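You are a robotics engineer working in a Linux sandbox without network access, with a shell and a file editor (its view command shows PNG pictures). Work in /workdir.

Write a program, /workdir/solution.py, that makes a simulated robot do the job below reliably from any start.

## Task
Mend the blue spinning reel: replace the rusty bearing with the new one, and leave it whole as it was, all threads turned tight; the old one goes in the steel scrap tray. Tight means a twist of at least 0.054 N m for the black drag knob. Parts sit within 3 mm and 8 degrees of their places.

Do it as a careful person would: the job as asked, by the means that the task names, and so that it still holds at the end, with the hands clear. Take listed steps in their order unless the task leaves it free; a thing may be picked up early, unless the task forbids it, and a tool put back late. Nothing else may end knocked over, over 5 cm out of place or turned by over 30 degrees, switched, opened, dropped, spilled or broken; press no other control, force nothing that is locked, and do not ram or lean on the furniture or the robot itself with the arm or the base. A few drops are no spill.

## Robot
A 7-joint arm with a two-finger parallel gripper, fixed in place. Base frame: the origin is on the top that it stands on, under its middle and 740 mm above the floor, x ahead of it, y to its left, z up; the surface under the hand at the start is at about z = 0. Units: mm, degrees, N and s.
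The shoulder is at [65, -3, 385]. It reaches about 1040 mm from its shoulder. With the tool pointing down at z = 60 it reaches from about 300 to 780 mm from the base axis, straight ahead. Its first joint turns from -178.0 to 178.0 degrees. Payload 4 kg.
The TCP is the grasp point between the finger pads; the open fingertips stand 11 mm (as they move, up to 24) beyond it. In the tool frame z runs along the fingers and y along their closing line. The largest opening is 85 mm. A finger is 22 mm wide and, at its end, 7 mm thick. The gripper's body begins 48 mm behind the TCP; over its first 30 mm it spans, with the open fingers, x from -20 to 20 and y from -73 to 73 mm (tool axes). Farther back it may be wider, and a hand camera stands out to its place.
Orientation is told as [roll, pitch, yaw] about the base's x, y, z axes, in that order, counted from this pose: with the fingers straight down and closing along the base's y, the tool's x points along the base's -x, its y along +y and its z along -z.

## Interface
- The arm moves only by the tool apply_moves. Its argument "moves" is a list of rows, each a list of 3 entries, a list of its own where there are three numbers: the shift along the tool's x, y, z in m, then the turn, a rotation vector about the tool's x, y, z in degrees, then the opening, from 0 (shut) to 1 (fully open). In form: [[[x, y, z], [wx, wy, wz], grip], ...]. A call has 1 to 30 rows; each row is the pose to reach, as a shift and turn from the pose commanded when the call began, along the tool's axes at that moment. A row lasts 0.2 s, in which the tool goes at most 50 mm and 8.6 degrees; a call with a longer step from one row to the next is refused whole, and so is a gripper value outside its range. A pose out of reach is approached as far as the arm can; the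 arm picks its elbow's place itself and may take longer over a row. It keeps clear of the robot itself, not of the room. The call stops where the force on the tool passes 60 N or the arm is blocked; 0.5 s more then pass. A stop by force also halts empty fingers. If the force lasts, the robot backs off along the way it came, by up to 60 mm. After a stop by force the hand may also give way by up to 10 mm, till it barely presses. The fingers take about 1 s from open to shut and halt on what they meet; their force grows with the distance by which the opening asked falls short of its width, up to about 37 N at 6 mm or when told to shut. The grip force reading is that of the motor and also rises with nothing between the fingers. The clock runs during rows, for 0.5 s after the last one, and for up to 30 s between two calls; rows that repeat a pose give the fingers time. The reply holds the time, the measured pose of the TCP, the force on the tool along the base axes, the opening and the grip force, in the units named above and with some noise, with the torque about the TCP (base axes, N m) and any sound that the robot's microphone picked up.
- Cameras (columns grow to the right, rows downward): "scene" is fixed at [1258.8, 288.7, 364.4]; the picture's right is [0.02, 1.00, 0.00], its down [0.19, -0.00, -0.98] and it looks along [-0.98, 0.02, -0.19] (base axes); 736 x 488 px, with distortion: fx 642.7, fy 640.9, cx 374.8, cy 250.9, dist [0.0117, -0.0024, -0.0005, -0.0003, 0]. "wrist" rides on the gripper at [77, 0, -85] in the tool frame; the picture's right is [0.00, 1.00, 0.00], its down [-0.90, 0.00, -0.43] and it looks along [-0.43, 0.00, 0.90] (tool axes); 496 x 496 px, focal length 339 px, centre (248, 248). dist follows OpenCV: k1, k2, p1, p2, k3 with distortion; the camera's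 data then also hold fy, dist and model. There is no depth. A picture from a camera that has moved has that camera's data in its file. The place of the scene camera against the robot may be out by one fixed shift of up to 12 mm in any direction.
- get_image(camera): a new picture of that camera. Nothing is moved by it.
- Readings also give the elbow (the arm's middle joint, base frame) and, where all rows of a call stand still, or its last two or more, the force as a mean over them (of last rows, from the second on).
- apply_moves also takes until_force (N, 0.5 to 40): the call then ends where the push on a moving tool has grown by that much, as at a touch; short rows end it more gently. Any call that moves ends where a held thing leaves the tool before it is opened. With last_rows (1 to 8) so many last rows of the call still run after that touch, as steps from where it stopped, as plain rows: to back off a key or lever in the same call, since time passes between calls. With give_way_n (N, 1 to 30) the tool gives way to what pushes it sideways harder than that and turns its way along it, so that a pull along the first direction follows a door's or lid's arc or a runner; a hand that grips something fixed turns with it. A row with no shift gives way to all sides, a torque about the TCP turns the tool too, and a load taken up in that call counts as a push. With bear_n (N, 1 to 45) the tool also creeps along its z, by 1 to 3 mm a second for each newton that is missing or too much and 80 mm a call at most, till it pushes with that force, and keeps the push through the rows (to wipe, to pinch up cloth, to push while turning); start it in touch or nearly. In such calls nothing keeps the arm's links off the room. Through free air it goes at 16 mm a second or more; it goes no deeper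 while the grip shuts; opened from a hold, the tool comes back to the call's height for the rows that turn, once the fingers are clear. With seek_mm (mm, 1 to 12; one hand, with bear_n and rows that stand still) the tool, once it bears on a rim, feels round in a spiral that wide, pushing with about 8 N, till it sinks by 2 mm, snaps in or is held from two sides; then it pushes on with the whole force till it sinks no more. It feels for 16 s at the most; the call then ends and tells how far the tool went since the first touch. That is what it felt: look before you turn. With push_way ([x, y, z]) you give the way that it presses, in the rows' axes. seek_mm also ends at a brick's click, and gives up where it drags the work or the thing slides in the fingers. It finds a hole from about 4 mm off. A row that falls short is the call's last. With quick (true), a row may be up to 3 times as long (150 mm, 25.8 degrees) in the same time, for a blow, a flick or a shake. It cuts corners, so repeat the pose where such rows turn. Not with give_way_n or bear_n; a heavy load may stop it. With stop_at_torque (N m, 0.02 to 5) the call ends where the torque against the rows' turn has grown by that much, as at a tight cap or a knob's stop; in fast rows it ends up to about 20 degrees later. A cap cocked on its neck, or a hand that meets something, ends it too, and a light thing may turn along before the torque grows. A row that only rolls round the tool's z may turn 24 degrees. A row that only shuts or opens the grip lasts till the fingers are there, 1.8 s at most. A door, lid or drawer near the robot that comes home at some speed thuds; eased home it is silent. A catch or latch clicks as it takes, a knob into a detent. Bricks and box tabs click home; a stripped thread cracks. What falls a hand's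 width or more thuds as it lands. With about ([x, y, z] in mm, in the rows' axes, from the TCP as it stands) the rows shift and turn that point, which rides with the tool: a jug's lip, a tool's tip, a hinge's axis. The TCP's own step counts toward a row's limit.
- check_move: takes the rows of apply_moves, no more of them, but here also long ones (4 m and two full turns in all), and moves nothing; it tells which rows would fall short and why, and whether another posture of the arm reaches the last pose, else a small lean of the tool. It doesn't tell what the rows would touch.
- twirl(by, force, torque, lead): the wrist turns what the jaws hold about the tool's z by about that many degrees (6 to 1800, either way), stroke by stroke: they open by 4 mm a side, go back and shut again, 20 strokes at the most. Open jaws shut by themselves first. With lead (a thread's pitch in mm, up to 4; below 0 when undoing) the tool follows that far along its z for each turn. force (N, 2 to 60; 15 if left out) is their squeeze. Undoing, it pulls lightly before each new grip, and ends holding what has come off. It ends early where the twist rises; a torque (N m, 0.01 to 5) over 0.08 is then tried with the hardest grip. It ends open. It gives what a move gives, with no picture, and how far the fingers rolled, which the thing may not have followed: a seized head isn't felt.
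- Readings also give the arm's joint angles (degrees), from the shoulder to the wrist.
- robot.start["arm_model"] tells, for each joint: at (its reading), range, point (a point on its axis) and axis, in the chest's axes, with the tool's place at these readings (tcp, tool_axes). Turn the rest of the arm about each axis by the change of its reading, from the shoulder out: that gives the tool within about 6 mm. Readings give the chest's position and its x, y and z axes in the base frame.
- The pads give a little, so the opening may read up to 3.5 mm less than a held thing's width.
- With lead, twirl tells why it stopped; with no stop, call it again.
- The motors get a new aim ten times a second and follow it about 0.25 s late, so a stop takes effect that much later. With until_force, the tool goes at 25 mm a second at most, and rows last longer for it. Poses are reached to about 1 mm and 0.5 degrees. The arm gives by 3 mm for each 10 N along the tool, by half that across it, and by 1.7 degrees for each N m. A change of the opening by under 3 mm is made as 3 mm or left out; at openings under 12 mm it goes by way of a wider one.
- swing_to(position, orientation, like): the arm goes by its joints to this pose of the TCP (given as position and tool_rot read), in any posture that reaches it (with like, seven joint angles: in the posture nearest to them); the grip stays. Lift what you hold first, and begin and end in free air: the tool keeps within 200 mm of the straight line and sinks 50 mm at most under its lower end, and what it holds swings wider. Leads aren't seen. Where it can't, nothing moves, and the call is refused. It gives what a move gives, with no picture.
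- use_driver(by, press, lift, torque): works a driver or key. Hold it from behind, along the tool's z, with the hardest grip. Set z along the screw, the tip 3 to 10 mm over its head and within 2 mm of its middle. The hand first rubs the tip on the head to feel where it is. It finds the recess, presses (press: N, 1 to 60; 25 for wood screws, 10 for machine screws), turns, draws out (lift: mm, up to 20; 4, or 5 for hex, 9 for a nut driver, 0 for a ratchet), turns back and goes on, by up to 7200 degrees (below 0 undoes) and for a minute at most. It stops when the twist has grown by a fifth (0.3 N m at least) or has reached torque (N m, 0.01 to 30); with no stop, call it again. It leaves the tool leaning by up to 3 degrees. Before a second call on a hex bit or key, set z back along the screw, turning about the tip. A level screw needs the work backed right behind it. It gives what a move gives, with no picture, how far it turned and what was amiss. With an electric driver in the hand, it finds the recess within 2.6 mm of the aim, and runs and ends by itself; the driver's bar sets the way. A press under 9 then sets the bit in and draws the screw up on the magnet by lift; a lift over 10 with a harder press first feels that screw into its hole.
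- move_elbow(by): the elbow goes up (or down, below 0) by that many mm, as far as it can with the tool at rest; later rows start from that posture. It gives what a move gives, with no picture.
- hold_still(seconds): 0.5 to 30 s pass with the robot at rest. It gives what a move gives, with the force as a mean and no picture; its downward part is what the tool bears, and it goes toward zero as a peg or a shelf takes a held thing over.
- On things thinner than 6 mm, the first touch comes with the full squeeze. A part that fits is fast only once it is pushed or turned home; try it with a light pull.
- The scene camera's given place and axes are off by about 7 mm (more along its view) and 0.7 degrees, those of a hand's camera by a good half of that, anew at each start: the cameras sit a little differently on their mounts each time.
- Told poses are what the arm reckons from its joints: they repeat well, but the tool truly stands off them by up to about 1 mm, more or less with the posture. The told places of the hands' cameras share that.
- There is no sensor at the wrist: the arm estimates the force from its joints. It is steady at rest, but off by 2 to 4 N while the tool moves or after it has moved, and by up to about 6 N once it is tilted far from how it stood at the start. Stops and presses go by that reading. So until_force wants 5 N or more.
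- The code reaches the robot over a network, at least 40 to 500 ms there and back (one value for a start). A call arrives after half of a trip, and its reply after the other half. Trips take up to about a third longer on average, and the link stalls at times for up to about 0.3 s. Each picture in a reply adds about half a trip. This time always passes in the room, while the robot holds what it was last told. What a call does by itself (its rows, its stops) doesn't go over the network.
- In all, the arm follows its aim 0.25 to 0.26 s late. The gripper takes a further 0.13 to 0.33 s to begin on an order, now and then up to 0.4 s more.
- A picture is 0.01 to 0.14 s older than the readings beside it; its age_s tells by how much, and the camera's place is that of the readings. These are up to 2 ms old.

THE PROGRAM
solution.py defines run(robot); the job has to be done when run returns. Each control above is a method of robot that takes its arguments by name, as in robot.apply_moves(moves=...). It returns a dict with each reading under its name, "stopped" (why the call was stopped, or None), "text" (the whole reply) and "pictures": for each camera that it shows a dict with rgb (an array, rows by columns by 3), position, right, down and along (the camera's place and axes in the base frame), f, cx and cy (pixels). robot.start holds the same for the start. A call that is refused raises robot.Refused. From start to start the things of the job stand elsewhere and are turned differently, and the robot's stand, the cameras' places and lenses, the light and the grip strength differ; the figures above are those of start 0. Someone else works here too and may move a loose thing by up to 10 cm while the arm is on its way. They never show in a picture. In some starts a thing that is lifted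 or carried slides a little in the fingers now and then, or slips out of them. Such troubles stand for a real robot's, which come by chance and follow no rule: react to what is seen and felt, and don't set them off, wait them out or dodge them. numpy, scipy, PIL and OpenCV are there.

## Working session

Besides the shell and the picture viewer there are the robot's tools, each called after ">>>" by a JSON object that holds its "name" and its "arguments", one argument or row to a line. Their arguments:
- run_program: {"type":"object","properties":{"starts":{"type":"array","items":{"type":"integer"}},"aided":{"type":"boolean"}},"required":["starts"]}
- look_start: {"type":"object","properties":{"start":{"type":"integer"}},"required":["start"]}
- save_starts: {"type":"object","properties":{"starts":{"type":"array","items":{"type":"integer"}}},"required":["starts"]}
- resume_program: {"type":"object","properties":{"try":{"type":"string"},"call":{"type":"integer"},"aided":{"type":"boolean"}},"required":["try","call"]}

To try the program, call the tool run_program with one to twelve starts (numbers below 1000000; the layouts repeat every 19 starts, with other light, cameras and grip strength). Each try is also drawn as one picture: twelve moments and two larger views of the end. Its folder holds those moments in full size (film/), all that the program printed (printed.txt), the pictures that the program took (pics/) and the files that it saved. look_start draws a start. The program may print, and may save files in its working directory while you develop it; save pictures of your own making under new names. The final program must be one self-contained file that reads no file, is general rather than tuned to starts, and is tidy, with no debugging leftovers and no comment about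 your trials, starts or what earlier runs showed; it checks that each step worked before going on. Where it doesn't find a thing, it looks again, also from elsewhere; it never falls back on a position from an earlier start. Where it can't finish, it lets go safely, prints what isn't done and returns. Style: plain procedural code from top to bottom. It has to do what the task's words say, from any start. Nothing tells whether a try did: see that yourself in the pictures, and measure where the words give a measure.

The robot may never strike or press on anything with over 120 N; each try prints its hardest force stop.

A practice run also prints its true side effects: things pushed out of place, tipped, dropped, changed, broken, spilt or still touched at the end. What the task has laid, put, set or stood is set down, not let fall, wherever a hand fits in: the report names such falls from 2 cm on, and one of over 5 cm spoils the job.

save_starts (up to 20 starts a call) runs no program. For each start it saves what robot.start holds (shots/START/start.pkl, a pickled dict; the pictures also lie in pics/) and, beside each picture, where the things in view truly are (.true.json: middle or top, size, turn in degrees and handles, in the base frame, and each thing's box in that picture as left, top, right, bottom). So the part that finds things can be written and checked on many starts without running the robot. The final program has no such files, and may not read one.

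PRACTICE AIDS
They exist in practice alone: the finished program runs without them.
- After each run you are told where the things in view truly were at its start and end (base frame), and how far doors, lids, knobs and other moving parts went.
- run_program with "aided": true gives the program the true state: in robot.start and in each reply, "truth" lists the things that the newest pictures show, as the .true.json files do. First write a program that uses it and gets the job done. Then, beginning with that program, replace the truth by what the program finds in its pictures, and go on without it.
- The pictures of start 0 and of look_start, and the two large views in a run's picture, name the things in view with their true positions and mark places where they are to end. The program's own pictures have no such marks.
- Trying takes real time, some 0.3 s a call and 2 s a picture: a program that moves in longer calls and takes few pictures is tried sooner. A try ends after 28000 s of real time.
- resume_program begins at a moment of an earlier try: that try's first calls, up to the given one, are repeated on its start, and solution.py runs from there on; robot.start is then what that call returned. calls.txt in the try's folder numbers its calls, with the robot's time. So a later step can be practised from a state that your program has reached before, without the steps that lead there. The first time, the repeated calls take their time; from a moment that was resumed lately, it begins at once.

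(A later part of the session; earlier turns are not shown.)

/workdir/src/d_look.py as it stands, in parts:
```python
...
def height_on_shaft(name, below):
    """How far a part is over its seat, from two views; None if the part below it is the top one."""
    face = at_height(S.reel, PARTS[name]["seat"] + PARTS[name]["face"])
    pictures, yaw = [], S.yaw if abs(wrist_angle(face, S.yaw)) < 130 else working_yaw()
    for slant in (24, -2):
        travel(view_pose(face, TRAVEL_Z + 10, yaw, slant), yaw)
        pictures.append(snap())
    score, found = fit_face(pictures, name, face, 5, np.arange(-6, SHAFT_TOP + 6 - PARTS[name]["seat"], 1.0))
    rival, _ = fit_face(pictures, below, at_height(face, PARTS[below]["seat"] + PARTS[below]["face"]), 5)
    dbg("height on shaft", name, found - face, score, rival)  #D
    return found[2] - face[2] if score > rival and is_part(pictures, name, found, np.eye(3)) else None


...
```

View /workdir/runs/019_start28/film.png

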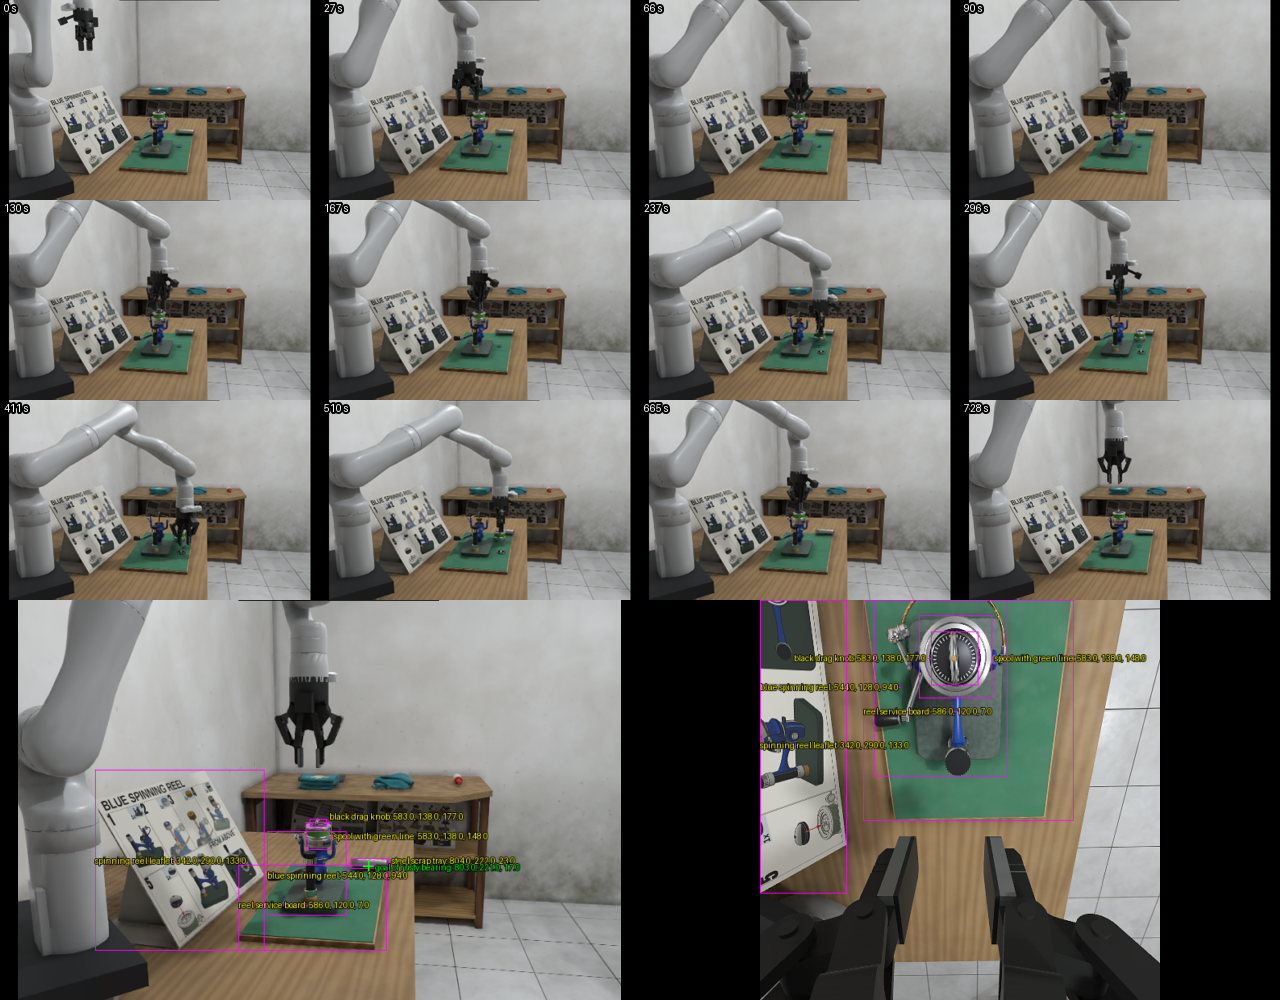

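```bash
cd /workdir && grep -h -E "^  (flat|slanted|toppled) " runs/019_start*/log.txt | grep -v again | sed -E 's/\[ *[-0-9.]+ +[-0-9.]+ +([-0-9.]+) *\]/z\1/' | sort | awk '{printf "%s;", $0} END{print ""}' | sed 's/  flat //g' | fold -w 220; grep -h "^  again" runs/019_start*/log.txt | tr -d '[]' | awk '{d=sqrt($2*$2+$3*$3); printf "%.1f ", d}'; echo; grep -h "^in hand" runs/019_start*/log.txt | sort | awk '{printf "%s; ", $0}' | sed 's/in hand //g' | fold -w 220;  echo; grep -h "^height on" runs/019_start*/log.txt | sort | awk '{printf "%s; ", $0}' | sed 's/height on shaft //g' | fold -w 220
```

```text
click gear 1.10 z23.;click gear 1.11 z23.;click gear 1.13 z23.;click gear 1.14 z23.;click gear 1.17 z23.;click gear 1.17 z23.;click gear 1.18 z23.;click gear 1.18 z23.;click gear 1.19 z23.;click gear 1.19 z23.;click gear
 1.19 z23.;click gear 1.20 z23.;click gear 1.22 z23.;click gear 1.22 z23.;click gear 1.22 z23.;drag knob 0.72 z10.5;drag knob 0.75 z5.;drag knob 0.77 z19.;drag knob 0.77 z19.;drag knob 0.77 z19.;drag knob 0.80 z19.;drag 
knob 0.81 z19.;drag knob 0.82 z19.;drag knob 0.83 z19.;drag knob 0.84 z19.;drag knob 0.84 z19.;drag knob 0.86 z19.;drag knob 0.87 z19.;drag knob 0.87 z19.;drag knob 0.88 z19.;drag knob 0.89 z19.;drag knob 0.95 z19.;drag 
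knob 0.99 z19.;drag knob 1.00 z19.;new bearing 0.44 z16.5;new bearing 0.44 z9.;new bearing 0.50 z9.;new bearing 0.67 z9.;new bearing 0.75 z23.;new bearing 1.12 z23.;new bearing 1.12 z23.;new bearing 1.13 z23.;new bearing
 1.14 z23.;new bearing 1.16 z9.;new bearing 1.16 z9.;new bearing 1.19 z23.;new bearing 1.20 z23.;new bearing 1.21 z23.;new bearing 1.22 z23.;new bearing 1.22 z23.;new bearing 1.23 z23.;new bearing 1.24 z23.;new bearing 1
.25 z23.;new bearing 1.26 z23.;new bearing 1.26 z23.;new bearing 1.26 z23.;new bearing 1.26 z23.;new bearing 1.29 z23.;new bearing 1.29 z23.;new bearing 1.29 z23.;new bearing 1.30 z23.;new bearing 1.30 z23.;new bearing 1
.31 z23.;new bearing 1.32 z23.;rusty bearing 0.90 z27.;rusty bearing 0.94 z27.;rusty bearing 0.99 z27.;rusty bearing 0.99 z27.;rusty bearing 1.01 z27.;rusty bearing 1.02 z27.;rusty bearing 1.02 z27.;rusty bearing 1.04 z2
7.;rusty bearing 1.05 z27.;rusty bearing 1.06 z27.;rusty bearing 1.06 z27.;rusty bearing 1.12 z27.;spool 0.98 z58.5;spool 1.00 z58.5;spool 1.02 z58.5;spool 1.03 z58.5;spool 1.05 z58.5;spool 1.05 z58.5;spool 1.06 z58.5;sp
ool 1.06 z58.5;spool 1.06 z58.5;spool 1.07 z58.5;spool 1.07 z58.5;spool 1.08 z58.5;spool 1.09 z58.5;  slanted drag knob 0.85 z15.98 16 14;  slanted drag knob 0.89 z16.17 16 8;  slanted drag knob 0.91 z16.89 14 20;  slant
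ed drag knob 0.93 z17.57 16 10;  slanted drag knob 0.95 z17.59 16 24;  slanted new bearing 0.96 z11.3 50 94;  slanted new bearing 1.00 z13.9 50 94;  slanted new bearing 1.06 z12.52 50 94;  slanted new bearing 1.09 z22.31
 26 200;  slanted new bearing 1.13 z12.51 50 94;
0.9 0.2 1.4 0.4 1.1 0.5 1.1 0.5 1.2 0.3 1.0 0.8 1.4 0.5 1.1 0.3 0.5 0.5 1.5 0.3 1.4 0.2 0.3 0.5 0.8 0.2 0.6 0.2 0.6 0.5 0.6 0.2 0.7 0.3 1.0 0.1 1.1 0.2 0.6 0.3 0.1 0.3 1.7 0.2 0.5 0.2 1.2 0.4 1.0 0.9 1.4 0.1 1.1 0.3 1.2 0.4 1.1 0.1 1.0 0.4 0.1 0.2 0.5 0.3 0.9 0.2 1.1 0.1 1.0 0.4 1.0 0.3 0.8 0.6 0.7 0.0 0.7 0.2 0.8 0.1 0.6 0.3 0.6 0.4 1.5 0.3 1.1 0.6 1.8 4.6 1.2 0.3 0.9 0.2 1.0 0.2 0.7 0.3 0.4 0.4 0.6 0.2 0.7 0.1 0.9 0.3 0.7 0.3 0.4 0.3 0.2 0.5 1.2 0.1 1.0 0.6 1.0 0.6 1.0 0.6 0.3 0.2 
click gear 0.92 [-0.22 -0.65 -0.  ]; click gear 0.93 [ 0.63 -0.46 -0.  ]; click gear 0.95 [ 0.24 -0.65  0.  ]; click gear 0.95 [ 0.43 -0.66 -0.  ]; click gear 0.95 [-0.21  0.08 -0.  ]; click gear 0.95 [-0.46 -0.5   0.  ]
; click gear 0.96 [ 0.37 -0.24  0.  ]; click gear 0.96 [ 1.08 -0.14  0.  ]; click gear 0.96 [ 1.66 -0.5   0.  ]; click gear 0.96 [-0.13  0.71  0.  ]; click gear 0.96 [-0.24 -0.26  0.  ]; click gear 0.96 [2.06 0.15 0.  ];
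 click gear 0.97 [ 0.91 -0.5   0.  ]; click gear 0.97 [0.47 1.12 0.  ]; drag knob 0.43 [-0.21  0.43  0.  ]; drag knob 0.45 [ 0.85 -0.28 -0.  ]; drag knob 0.45 [-0.72 -0.65  0.  ]; drag knob 0.46 [-0.55  0.65  0.  ]; drag
 knob 0.47 [ 0.51  0.08 -0.  ]; drag knob 0.47 [ 1.36 -0.28 -0.  ]; drag knob 0.47 [-0.44  0.15 -0.  ]; drag knob 0.48 [ 0.95 -0.39  0.  ]; drag knob 0.49 [ 0.75 -0.51  0.  ]; drag knob 0.49 [ 0.8  -0.72  0.  ]; drag kno
b 0.49 [ 0.98  0.35 -0.  ]; drag knob 0.49 [ 2.18 -0.43 -0.01]; drag knob 0.49 [0.38 0.28 0.  ]; drag knob 0.50 [ 1.42 -0.67 -0.01]; drag knob 0.53 [ 2.   -0.11 -0.01]; drag knob 0.53 [ 3.58 -0.89  0.01]; new bearing 1.1
1 [ 0.24  0.31 -0.  ]; new bearing 1.13 [ 0.08 -0.51  0.  ]; new bearing 1.14 [ 0.56 -0.38 -0.  ]; new bearing 1.16 [ 1.8  -0.22 -0.01]; new bearing 1.17 [ 0.05 -0.17  0.  ]; new bearing 1.17 [ 0.05 -0.98  0.01]; new bea
ring 1.17 [-0.51 -0.18  0.  ]; new bearing 1.18 [ 0.07 -0.61  0.  ]; new bearing 1.18 [-0.27 -0.55  0.  ]; new bearing 1.18 [-1.39 -0.18 -0.  ]; new bearing 1.18 [0.21 0.72 0.  ]; new bearing 1.21 [ 0.68 -0.56  0.  ]; ne
w bearing 1.23 [0.21 0.55 0.  ]; spool 0.58 [-0.39 -0.29  0.  ]; spool 0.59 [ 1.16 -0.14  0.  ]; spool 0.66 [ 0.22 -0.37  0.  ]; spool 0.66 [ 0.58 -0.62  0.  ]; spool 0.66 [0.07 1.11 0.  ]; spool 0.67 [ 0.73 -1.14  0.  ]
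; spool 0.67 [ 0.96 -0.64 -0.  ]; spool 0.67 [0.71 0.03 0.  ]; spool 0.69 [ 0.74 -0.03 -0.  ]; spool 0.70 [ 1.3   0.52 -0.  ]; spool 0.70 [0.32 0.15 0.  ]; spool 0.71 [ 2.1  -0.    0.01]; spool 0.71 [-0.49  0.16 -0.  ]; 
click gear [ 0.01  0.59 -1.  ] 1.02 0.07; click gear [ 0.03 -0.39 -1.  ] 1.02 0.07; click gear [ 0.06 -1.42 -6.  ] 0.44 1.00; click gear [ 0.08 -0.34 -1.  ] 0.97 0.11; click gear [ 0.21 -0.09  0.  ] 0.99 0.08; click gear
 [ 0.42 -0.05  1.  ] 1.02 0.08; click gear [-0.04  0.57  0.  ] 1.01 0.06; click gear [-0.11  0.55 -1.  ] 0.93 0.06; click gear [-0.24 -0.09  0.  ] 0.99 0.07; click gear [-0.29  1.03 -6.  ] 0.46 1.03; click gear [-0.32 -0
.19  0.  ] 1.02 0.09; click gear [-0.52 -0.12 -2.  ] 0.98 0.08; click gear [0.01 0.01 0.  ] 1.03 0.06; click gear [0.45 0.04 0.  ] 1.02 0.09; drag knob [ 0.11 -0.16  0.  ] 0.88 0.45; drag knob [ 0.42 -0.32  0.  ] 0.95 0.
43; drag knob [ 0.46 -0.45  1.  ] 1.01 0.53; drag knob [ 0.48 -0.45  0.  ] 0.94 0.44; drag knob [ 0.58 -0.18  8.  ] 0.02 0.75; drag knob [ 0.9  -0.52  0.  ] 0.98 0.53; drag knob [-0.08  0.11  0.  ] 0.93 0.46; drag knob [
-0.08  0.43  0.  ] 0.96 0.44; drag knob [-0.22 -0.47  0.  ] 0.95 0.44; drag knob [-0.29 -0.07  0.  ] 0.97 0.48; drag knob [-0.32 -0.34  0.  ] 0.99 0.52; drag knob [-0.58 -0.27  0.  ] 0.94 0.44; drag knob [-0.64 -0.65  0.
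  ] 0.94 0.44; new bearing [ 0.22  0.62 -1.  ] 1.05 0.52; new bearing [ 0.81 -0.33 -1.  ] 1.06 0.50; new bearing [-0.1   0.38 -1.  ] 1.08 0.51; new bearing [-0.33  0.53 -2.  ] 1.04 0.54; new bearing [-0.43  0.51 -1.  ] 1
.05 0.55; new bearing [-0.46  0.18 -1.  ] 1.06 0.54; new bearing [-0.46 -0.15 -1.  ] 0.93 0.52; new bearing [-0.47 -0.32 -1.  ] 1.04 0.51; new bearing [-0.48  0.06  0.  ] 1.10 0.52; new bearing [-0.48  0.5  -2.  ] 1.04 0
.54; new bearing [-0.6   0.29 -1.  ] 1.03 0.51; new bearing [-0.83  0.56 -1.  ] 0.99 0.55; spool [ 0.09  0.61 -1.  ] 0.78 0.11; spool [-0.12  1.08 -1.  ] 0.77 0.08; spool [-0.13  0.63 -2.  ] 0.69 0.08; spool [-0.36  1.03
 -2.  ] 0.75 0.09; spool [-0.4  0.1 -2. ] 0.80 0.15; spool [-0.42  1.07 -2.  ] 0.76 0.07; spool [-0.44  0.59 -2.  ] 0.75 0.09; spool [-0.57  1.06 -1.  ] 0.76 0.10; spool [-0.65  0.97 -1.  ] 0.73 0.07; spool [-0.91  0.41 
-2.  ] 0.75 0.12; spool [-0.95 -0.55 -1.  ] 0.77 0.10; spool [-1.07  0.98 -1.  ] 0.78 0.16; 
```

```bash
cd /workdir && grep -l "26 200" runs/019_start*/log.txt; grep -v -E "^   \.|touch$|likely|is_part|again \[" runs/019_start13/log.txt | sed -n '/===== take off the click/,$p' | sed -E 's/\| (reel|tray) \[[^|]*//g' | cut -c1-200 | head -130
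```

```text
runs/019_start23/log.txt
===== take off the click gear
PIC 20 new [369, 514, 10] t52 y154 | gear [490, 365, 141] t0 y-180 | spool [454, 472, 38] t0 y180 | knob [544, 461, 22] t0 y-80 
spot click gear [614.66 452.88  14.  ] offset=[ 0.    0.   21.09] yaw=271.00 lean=0.00 slide=0.00 bite=3.00 room=17.87 cost=0.00
PIC 21 new [369, 514, 10] t52 y154 | gear [607, 446, 211] t0 y-180 | spool [454, 472, 38] t0 y180 | knob [544, 461, 22] t0 y-80 | rusty [489, 365, 133] t0 y-180 
  taken 0 2055
===== put the rusty bearing in the scrap tray
PIC 22 new [369, 514, 10] t52 y154 | gear [615, 452, 18] t0 y-180 | spool [454, 472, 38] t0 y180 | knob [544, 461, 22] t0 y-80 | rusty [489, 365, 133] t0 y-180 
tray 1.00 [359.27 381.77  10.  ]
PIC 23 new [369, 514, 10] t52 y154 | gear [615, 452, 18] t0 y-180 | spool [454, 472, 38] t0 y180 | knob [544, 461, 22] t0 y-80 | rusty [489, 365, 133] t0 y-180 
tray pose [359.27 381.77  43.9 ] offset=[ 0.   0.  21.4] yaw=301.00 lean=0 slide=0.00 bite=3.00 room=8.18 cost=14.85
PIC 24 new [369, 514, 10] t52 y154 | spool [454, 472, 38] t0 y180 | knob [544, 461, 22] t0 y-80 | rusty [359, 381, 97] t0 y-150 
tray near 0.97 [360.41 384.76  10.  ]
PIC 25 new [369, 514, 10] t52 y154 | spool [454, 472, 38] t0 y180 | knob [544, 461, 22] t0 y-80 | rusty [359, 381, 22] t0 y-150 
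PIC 26 new [369, 514, 10] t52 y154 | gear [615, 452, 18] t0 y-180 | spool [454, 472, 38] t0 y180 | knob [544, 461, 22] t0 y-80 | rusty [359, 381, 22] t0 y-150 
  flat rusty bearing 1.01 [358.47 379.8   27.  ]
PIC 27 new [369, 514, 10] t52 y154 | spool [454, 472, 38] t0 y180 | knob [544, 461, 22] t0 y-80 | rusty [359, 381, 22] t0 y-150 
tray 0.95 [362.66 382.63  10.  ]
===== fit the new bearing
PIC 28 new [369, 514, 10] t52 y154 | gear [615, 452, 18] t0 y-180 | spool [454, 472, 38] t0 y180 | knob [544, 461, 22] t0 y-80 | rusty [359, 381, 22] t0 y-150 
PIC 29 new [369, 514, 10] t52 y154 | spool [454, 472, 38] t0 y180 | knob [544, 461, 22] t0 y-80 | rusty [359, 381, 22] t0 y-150 
PIC 30 new [369, 514, 10] t52 y154 | spool [454, 472, 38] t0 y180 | knob [544, 461, 22] t0 y-80 | rusty [359, 381, 22] t0 y-150 
  flat new bearing 0.44 [367.65 514.14  16.5 ]
PIC 31 new [369, 514, 10] t52 y154 | spool [454, 472, 38] t0 y180 | knob [544, 461, 22] t0 y-80 
PIC 32 new [369, 514, 10] t52 y154 | gear [615, 452, 18] t0 y-180 | spool [454, 472, 38] t0 y180 | knob [544, 461, 22] t0 y-80 | rusty [359, 381, 22] t0 y-150 
  slanted new bearing 1.06 [367.62 516.31  12.52] 50 94
  flat again 0.68
grasp new bearing offset=[-0.71 10.1  23.11] yaw=274 lean=0.00 slide=-10.12 bite=1.29 room=10.04 cost=95.64 hold=4.50 width=19.70 opening=32.00 square=False
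PIC 33 new [369, 514, 10] t52 y154 | spool [454, 472, 38] t0 y180 | knob [544, 461, 22] t0 y-80 | rusty [359, 381, 22] t0 y-150 
PIC 34 new [369, 514, 10] t52 y154 | spool [454, 472, 38] t0 y180 | knob [544, 461, 22] t0 y-80 
spot new bearing [364.66 472.88  14.  ] offset=[-10.99   2.14  22.61] yaw=169.00 lean=50.00 slide=-10.12 bite=1.29 room=15.23 cost=4.20
PIC 35 new [355, 474, 210] t51 y47 | spool [454, 472, 38] t0 y180 | knob [544, 461, 22] t0 y-80 | rusty [359, 381, 22] t0 y-150 
  taken 0 1789
PIC 36 new [364, 473, 18] t0 y34 | spool [454, 472, 38] t0 y180 | knob [544, 461, 22] t0 y-80 | rusty [359, 381, 22] t0 y-150 
PIC 37 new [364, 473, 18] t0 y34 | gear [615, 452, 18] t0 y-180 | spool [454, 472, 38] t0 y180 | knob [544, 461, 22] t0 y-80 | rusty [359, 381, 22] t0 y-150 
  flat new bearing 1.30 [363.33 473.89  23.  ]
grasp new bearing offset=[ 0.   0.  21.4] yaw=169.08 lean=0.00 slide=0.00 bite=3.00 room=14.60 cost=5.61 hold=4.50 width=19.70 opening=32.00 square=True
PIC 38 new [364, 473, 18] t0 y34 | spool [454, 472, 38] t0 y180 | knob [544, 461, 22] t0 y-80 | rusty [359, 381, 22] t0 y-150 
PIC 39 new [364, 473, 18] t0 y34 | spool [454, 472, 38] t0 y180 | knob [544, 461, 22] t0 y-80 | rusty [359, 381, 22] t0 y-150 
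PIC 40 new [489, 364, 212] t0 y136 | gear [615, 452, 18] t0 y-180 | spool [454, 472, 38] t0 y180 | knob [544, 461, 22] t0 y-80 | rusty [359, 381, 22] t0 y-150 
in hand new bearing 1.18 [-0.27 -0.55  0.  ]
seated new bearing -1.30
PIC 41 new [489, 365, 133] t0 y136 | gear [615, 452, 18] t0 y-180 | spool [454, 472, 38] t0 y180 | knob [544, 461, 22] t0 y-80 | rusty [359, 381, 22] t0 y-150 
PIC 42 new [489, 365, 133] t0 y136 | spool [454, 472, 38] t0 y180 | knob [544, 461, 22] t0 y-80 | rusty [359, 381, 22] t0 y-150 
height on shaft new bearing [-0.47 -0.32 -1.  ] 1.04 0.51
===== fit the click gear
PIC 43 new [489, 365, 133] t0 y136 | gear [615, 452, 18] t0 y-180 | spool [454, 472, 38] t0 y180 | knob [544, 461, 22] t0 y-80 | rusty [359, 381, 22] t0 y-150 
PIC 44 new [489, 365, 133] t0 y136 | gear [615, 452, 18] t0 y-180 | spool [454, 472, 38] t0 y180 | knob [544, 461, 22] t0 y-80 
PIC 45 new [489, 365, 133] t0 y136 | gear [615, 452, 18] t0 y-180 | spool [454, 472, 38] t0 y180 | knob [544, 461, 22] t0 y-80 
  flat click gear 1.20 [614.05 451.25  23.  ]
grasp click gear offset=[ 0.    0.   21.09] yaw=270.80 lean=0.00 slide=0.00 bite=3.00 room=16.68 cost=3.21 hold=4.50 width=24.30 opening=36.00 square=True
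PIC 46 new [489, 365, 133] t0 y136 | gear [615, 452, 18] t0 y-180 | spool [454, 472, 38] t0 y180 | knob [544, 461, 22] t0 y-80 
PIC 47 new [489, 365, 133] t0 y136 | gear [615, 452, 18] t0 y-180 | spool [454, 472, 38] t0 y180 | knob [544, 461, 22] t0 y-80 
PIC 48 new [489, 365, 133] t0 y136 | gear [489, 365, 211] t0 y171 | spool [454, 472, 38] t0 y180 | knob [544, 461, 22] t0 y-80 | rusty [359, 381, 22] t0 y-150 
in hand click gear 0.96 [ 1.66 -0.5   0.  ]
spot click gear [614.66 452.88  14.  ] offset=[ 0.    0.   21.08] yaw=271.00 lean=0.00 slide=0.00 bite=3.00 room=18.43 cost=0.00
PIC 49 new [489, 365, 133] t0 y136 | gear [606, 447, 210] t0 y172 | spool [454, 472, 38] t0 y180 | knob [544, 461, 22] t0 y-80 
  taken 0 2068
     >> stopped in row 3: the held thing left the tool; the commanded pose is now the measured one
PRINT the click gear slipped out of the fingers; trying again
PIC 50 new [489, 365, 133] t0 y136 | gear [615, 455, 18] t0 y166 | spool [454, 472, 38] t0 y180 | knob [544, 461, 22] t0 y-80 | rusty [359, 381, 22] t0 y-150 
PIC 51 new [489, 365, 133] t0 y136 | spool [454, 472, 38] t0 y180 | knob [544, 461, 22] t0 y-80 | rusty [359, 381, 22] t0 y-150 
height on shaft click gear [-0.29  1.03 -6.  ] 0.46 1.03
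PIC 52 new [489, 365, 133] t0 y136 | gear [615, 455, 18] t0 y166 | spool [454, 472, 38] t0 y180 | knob [544, 461, 22] t0 y-80 | rusty [359, 381, 22] t0 y-150 
PIC 53 new [489, 365, 133] t0 y136 | gear [615, 455, 18] t0 y166 | spool [454, 472, 38] t0 y180 | knob [544, 461, 22] t0 y-80 
PIC 54 new [489, 365, 133] t0 y136 | gear [615, 455, 18] t0 y166 | spool [454, 472, 38] t0 y180 | knob [544, 461, 22] t0 y-80 
  flat click gear 1.18 [613.71 453.87  23.  ]
grasp click gear offset=[ 0.    0.   21.09] yaw=270.80 lean=0.00 slide=0.00 bite=3.00 room=17.68 cost=3.21 hold=4.50 width=24.30 opening=36.00 square=True
PIC 55 new [489, 365, 133] t0 y136 | gear [615, 455, 18] t0 y166 | spool [454, 472, 38] t0 y180 | knob [544, 461, 22] t0 y-80 
PIC 56 new [489, 365, 133] t0 y136 | gear [615, 455, 18] t0 y166 | spool [454, 472, 38] t0 y180 | knob [544, 461, 22] t0 y-80 
PIC 57 new [489, 365, 133] t0 y136 | gear [489, 364, 210] t0 y166 | spool [454, 472, 38] t0 y180 | knob [544, 461, 22] t0 y-80 | rusty [359, 381, 22] t0 y-150 
in hand click gear 0.96 [2.06 0.15 0.  ]
spot click gear [614.66 452.88  14.  ] offset=[ 0.    0.   21.13] yaw=271.00 lean=0.00 slide=0.00 bite=3.00 room=18.16 cost=0.00
PIC 58 new [489, 365, 133] t0 y136 | gear [607, 446, 209] t0 y166 | spool [454, 472, 38] t0 y180 | knob [544, 461, 22] t0 y-80 
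  taken 0 2060
PIC 59 new [489, 365, 133] t0 y136 | gear [614, 453, 18] t0 y166 | spool [454, 472, 38] t0 y180 | knob [544, 461, 22] t0 y-80 | rusty [359, 381, 22] t0 y-150 
PIC 60 new [489, 365, 133] t0 y136 | gear [614, 453, 18] t0 y166 | spool [454, 472, 38] t0 y180 | knob [544, 461, 22] t0 y-80 
PIC 61 new [489, 365, 133] t0 y136 | gear [614, 453, 18] t0 y166 | spool [454, 472, 38] t0 y180 | knob [544, 461, 22] t0 y-80 
  flat click gear 1.19 [613.37 451.85  23.  ]
grasp click gear offset=[ 0.    0.   21.09] yaw=270.90 lean=0.00 slide=0.00 bite=3.00 room=17.03 cost=3.20 hold=4.50 width=24.30 opening=36.00 square=True
PIC 62 new [489, 365, 133] t0 y136 | gear [614, 453, 18] t0 y166 | spool [454, 472, 38] t0 y180 | knob [544, 461, 22] t0 y-80 
PIC 63 new [489, 365, 133] t0 y136 | gear [614, 453, 18] t0 y166 | spool [454, 472, 38] t0 y180 | knob [544, 461, 22] t0 y-80 
PIC 64 new [489, 365, 133] t0 y136 | gear [488, 364, 211] t0 y166 | spool [454, 472, 38] t0 y180 | knob [544, 461, 22] t0 y-80 | rusty [359, 381, 22] t0 y-150 
in hand click gear 0.97 [ 0.91 -0.5   0.  ]
seated click gear -0.10
PIC 65 new [489, 365, 133] t0 y136 | gear [489, 364, 141] t0 y166 | spool [454, 472, 38] t0 y180 | knob [544, 461, 22] t0 y-80 | rusty [359, 381, 22] t0 y-150 
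PIC 66 new [489, 365, 133] t0 y136 | gear [489, 364, 141] t0 y166 | spool [454, 472, 38] t0 y180 | knob [544, 461, 22] t0 y-80 | rusty [359, 381, 22] t0 y-150 
height on shaft click gear [-0.24 -0.09  0.  ] 0.99 0.07
===== fit the spool
PIC 67 new [489, 365, 133] t0 y136 | gear [489, 364, 141] t0 y166 | spool [454, 472, 38] t0 y180 | knob [544, 461, 22] t0 y-80 | rusty [359, 381, 22] t0 y-150 
PIC 68 new [489, 365, 133] t0 y136 | gear [489, 364, 141] t0 y166 | spool [454, 472, 38] t0 y180 | knob [544, 461, 22] t0 y-80 | rusty [359, 381, 22] t0 y-150 
PIC 69 new [489, 365, 133] t0 y136 | gear [489, 364, 141] t0 y166 | spool [454, 472, 38] t0 y180 | knob [544, 461, 22] t0 y-80 | rusty [359, 381, 22] t0 y-150 
  flat spool 1.05 [453.57 471.76  58.5 ]
grasp spool offset=[ 0.    0.   17.04] yaw=270.80 lean=0.00 slide=0.00 bite=3.00 room=14.40 cost=5.21 hold=39.00 width=56.30 opening=72.00 square=True
PIC 70 new [489, 365, 133] t0 y136 | spool [454, 472, 38] t0 y180 | knob [544, 461, 22] t0 y-80 
PIC 71 new [489, 365, 133] t0 y136 | spool [454, 472, 38] t0 y180 | knob [544, 461, 22] t0 y-80 
PIC 72 new [489, 365, 133] t0 y136 | gear [489, 364, 141] t0 y166 | spool [489, 365, 222] t0 y180 | knob [544, 461, 22] t0 y-80 | rusty [359, 381, 22] t0 y-150 
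in hand spool 0.66 [ 0.22 -0.37  0.  ]
seated spool 0.00
PIC 73 new [489, 365, 133] t0 y136 | spool [489, 364, 148] t0 y180 | knob [544, 461, 22] t0 y-80 | rusty [359, 381, 22] t0 y-150 
PIC 74 new [489, 365, 133] t0 y136 | gear [489, 364, 141] t0 y166 | spool [489, 364, 148] t0 y180 | knob [544, 461, 22] t0 y-80 | rusty [359, 381, 22] t0 y-150 
height on shaft spool [-0.95 -0.55 -1.  ] 0.77 0.10
===== screw the drag knob tight
PIC 75 new [489, 365, 133] t0 y136 | spool [489, 364, 148] t0 y180 | knob [544, 461, 22] t0 y-80 
PIC 76 new [489, 365, 133] t0 y136 | spool [489, 364, 148] t0 y180 | knob [544, 461, 22] t0 y-80 
PIC 77 new [489, 365, 133] t0 y136 | spool [489, 364, 148] t0 y180 | knob [544, 461, 22] t0 y-80 
  flat drag knob 0.87 [544.29 459.7   19.  ]
grasp drag knob offset=[ 0.   0.  21.4] yaw=281.01 lean=0.00 slide=0.00 bite=3.00 room=13.43 cost=8.24 hold=10.80 width=6.50 opening=24.00 square=True
PIC 78 new [489, 365, 133] t0 y136 | spool [489, 364, 148] t0 y180 | knob [544, 461, 22] t0 y-80 
PIC 79 new [489, 365, 133] t0 y136 | spool [489, 364, 148] t0 y180 | knob [544, 461, 22] t0 y-80 
PIC 80 new [489, 365, 133] t0 y136 | spool [489, 364, 148] t0 y180 | knob [486, 364, 207] t0 y-26 | rusty [359, 381, 22] t0 y-150 
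in hand drag knob 0.49 [ 2.18 -0.43 -0.01]
spot drag knob [544.66 462.88  14.  ] offset=[ 0.   0.  21.4] yaw=363.56 lean=0.00 slide=0.00 bite=3.00 room=14.59 cost=2.01
     >> out of reach, approached as far as the arm can: row 1
PIC 81 new [489, 365, 133] t0 y136 | spool [489, 364, 148] t0 y180 | knob [543, 463, 207] t1 y3 
  taken 0 3125
PIC 82 new [489, 365, 133] t0 y136 | spool [489, 364, 148] t0 y180 | knob [543, 463, 22] t0 y3 
PIC 83 new [489, 365, 133] t0 y136 | spool [489, 364, 148] t0 y180 | knob [543, 463, 22] t0 y3 
PIC 84 new [489, 365, 133] t0 y136 | spool [489, 364, 148] t0 y180 | knob [543, 463, 22] t0 y3 | rusty [359, 381, 22] t0 y-150 
  flat drag knob 1.00 [543.73 461.74  19.  ]
grasp drag knob offset=[ 0.   0.  21.4] yaw=1.82 lean=0.00 slide=0.00 bite=3.00 room=14.18 cost=1.98 hold=10.80 width=6.50 opening=24.00 square=True
PIC 85 new [489, 365, 133] t0 y136 | spool [489, 364, 148] t0 y180 | knob [543, 463, 22] t0 y3 
PIC 86 new [489, 365, 133] t0 y136 | spool [489, 364, 148] t0 y180 | knob [543, 463, 22] t0 y3 
PIC 87 new [489, 365, 133] t0 y136 | spool [489, 364, 148] t0 y180 | knob [488, 364, 208] t0 y-26 | rusty [359, 381, 22] t0 y-150 
in hand drag knob 0.47 [ 0.51  0.08 -0.  ]
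knob touch 174.20
pull 0.00 [7.4, 2.3, -3.4] 4.37
     >> stopped in row 5: the torque grew by the amount asked; the commanded pose is now the measured one
twist 181.40 0.28 0.01 6.80 0.00
twist 179.90 0.57 0.01 7.30 0.00
PRINT The drag knob is tight: 0.57 N m.
```

```bash
cd /workdir && ls && cp -r src src_v019 && wc -l src/*.py && cat build.sh && cat src/a_head.py
```

```text
S1.png
S2.png
W.png
body.py
build.sh
e1.py
e2.py
ed.py
lib0.py
lint.py
m.png
m1.png
m2.png
mkres.py
mont.py
moved.py
pics
pl.py
res.py
runs
shots
solution.py
src
src_v015
src_v016
start0
t1.py
t10.py
t11.py
t12.py
t13.py
t14.py
t15.py
t2.py
t3.py
t4.py
t5.py
t6.py
t7.py
t8.py
t9.py
vis0.py
  121 src/a_head.py
  233 src/b_vision.py
  286 src/c_motion.py
  329 src/d_look.py
   39 src/dev.py
  550 src/e_task.py
 1558 total
#!/bin/bash
cd /workdir
if [ "$1" = final ]; then cat src/[a-e]_*.py | grep -v '#D$' > solution.py; else cat src/[a-e]_*.py src/dev.py $2 > solution.py; fi
python3 -c "import ast;ast.parse(open('solution.py').read())"
"""Replace the rusty bearing of the blue spinning reel.

The drag knob, the spool and the click gear come off the shaft and are parked on the board,
the rusty bearing goes into the scrap tray, and the reel is built up again on the new bearing.
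Lengths are in mm and angles in degrees, in the base frame unless a comment says otherwise.
"""
import itertools
import math
from types import SimpleNamespace

import cv2
import numpy as np
from scipy.optimize import least_squares
from scipy.spatial.transform import Rotation

UP = np.array([0.0, 0.0, 1.0])
BOARD_TOP, STAND_TOP, TRAY_FLOOR, SHAFT_TOP = 14.0, 32.0, 18.0, 174.0
TRAVEL_Z = 232.0                 # the fingertips pass over the reel when the TCP is this high
THREAD_PITCH, THREAD_LENGTH = 1.0, 4.925
TIGHT_TWIST = 0.3                # N m; well over the 0.054 asked and over the reading's noise

# seat: height of the part's underside on the reel. face: height of its round pattern over its
# underside. hold: height at which it is gripped. width: what the jaws read when they hold it.
# edges: radii of the face's circles. tint: a colour, its band, and the bands that lack it.
BEARING = dict(seat=128.0, face=9.0, height=9.0, radius=10.0, hold=4.5, width=19.7, opening=32.0,
               edges=(3.2, 5.0, 8.0, 10.0))
PARTS = {
    "drag knob": dict(seat=169.0, face=5.0, height=16.0, radius=17.5, hold=10.8, width=6.5, opening=24.0,
                      edges=(13.3, 16.7), tint=("dark", (7.0, 13.0), [(19.5, 24.0)])),
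    "spool": dict(seat=125.0, face=44.5, height=47.0, radius=28.5, hold=39.0, width=56.3, opening=72.0,
                  edges=(3.8, 9.5, 13.7, 18.2, 28.0), tint=("steel", (6.0, 26.0), [(30.0, 36.0)])),
    "click gear": dict(seat=137.0, face=9.0, height=9.0, radius=12.0, hold=4.5, width=24.3, opening=36.0,
                       edges=(3.3, 11.4), tint=("brass", (4.0, 11.0), [(0.0, 2.8), (12.5, 15.0)])),
    "rusty bearing": dict(BEARING, tint=("rust", (3.5, 10.0), [(11.0, 14.0)])),
    "new bearing": dict(BEARING, tint=("blue", (5.2, 7.8), [(3.2, 4.8), (8.3, 10.0)])),
    "collar": dict(seat=128.0, face=0.0, radius=7.5, edges=(7.5,), tint=("brass", (3.5, 7.0), [(8.0, 11.0)])),
}
KNOB_RIM = (4.5, 35.0, 47.0)     # hold, width and opening for a grip on the knob's rim

# The reel is told from its shaft, with x toward the bail and y toward the crank.
# Rods have a radius and corners: the post, leg, body, rotor, rotor arms, bail, crank and handle.
REEL_RODS = [(14, [(-95, 0, 32), (-95, 0, 126)]), (11, [(-85, 0, 86), (-20, 0, 78)]),
             (24, [(-2, 0, 58), (-2, 0, 80)]), (31, [(0, 0, 116), (0, 0, 162)]),
             (10, [(0, -37, 134), (0, -34, 104), (0, 34, 104), (0, 38, 134), (21, 51, 138)]),
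             (4, [(0, -46, 134), (26, -41, 138), (45, -25, 142), (55, 2, 144), (50, 28, 143), (36, 46, 140)]),
             (7, [(-2, 20, 72), (-2, 38, 72), (-59, 60, 72)]), (11, [(-59, 74, 72), (-59, 88, 72)])]
# Shapes are rounded boxes: x, y, yaw, half length, half width, rounding, top.
STAND = (-37, 0, 0, 77, 48, 10, STAND_TOP)
# The leaflet leans away from the board's edge on the side of the crank.
LEAFLET_SHAPES = [(0, 330 + 25 * i, 0, 340, 200, 0, min(55 * (i + 1), 270)) for i in range(5)]
BOARD_HALF, TRAY_HALF, TRAY_TOP = (220, 125), (45, 40), 34.0

S = SimpleNamespace()            # what is known of the robot and the room


class Setback(Exception):
    """A step went wrong in a way that another attempt may put right."""


class GiveUp(Exception):
    """The job cannot be finished."""


# ---------------------------------------------------------------- geometry

def wrap(angle, period=360.0):
    return (angle + period / 2) % period - period / 2


def heading(angle):
    return np.array([np.cos(np.radians(angle)), np.sin(np.radians(angle)), 0.0])


def bearing_of(vector):
    return float(np.degrees(np.arctan2(vector[1], vector[0])))


def at_height(point, z):
    return np.array([point[0], point[1], z], float)


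def placed(shape, pose):
    """A shape that is told in the frame of pose (x, y, yaw), in the base frame."""
    x, y, _ = at_height(pose, 0) + shape[0] * heading(pose[2]) + shape[1] * heading(pose[2] + 90)
    return (x, y, shape[2] + pose[2], *shape[3:])


def outside(points, shape):
    """How far points lie outside a shape, seen from above (negative inside)."""
    offset = np.asarray(points)[..., :2] - shape[:2]
    along = np.abs(offset @ heading(shape[2])[:2]) - shape[3]
    across = np.abs(offset @ heading(shape[2] + 90)[:2]) - shape[4]
    corner = np.hypot(np.maximum(along, 0), np.maximum(across, 0))
    return corner + np.minimum(np.maximum(along, across), 0) - shape[5]


def disc(radius):
    return (0, 0, 0, 0, 0, radius)


def box(half, grow=0.0, rounding=0.0):
    return (0, 0, 0, half[0] - rounding + grow, half[1] - rounding + grow, rounding)


def rods_as_balls(rods, pose):
    """Balls (x, y, z, radius) in the base frame that fill rods told in the frame of pose."""
    return np.array([(*placed((x, y, 0), pose)[:2], z, radius) for radius, corners in rods
                     for start, end in zip(corners, corners[1:])
                     for x, y, z in np.linspace(start, end, 2 + int(math.dist(start, end) / max(5, 0.6 * radius)))])


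def gap_to(points, balls):
    """How far points lie from the nearest of some balls, seen from above."""
    return np.min([np.linalg.norm(points[..., :2] - ball[:2], axis=-1) - ball[3] for ball in balls], axis=0)


def tilted(tilt, toward):
    """Axes of a face whose normal (the third column) leans by tilt toward a direction."""
    return Rotation.from_rotvec(tilt * heading(toward + 90), degrees=True).as_matrix()
```

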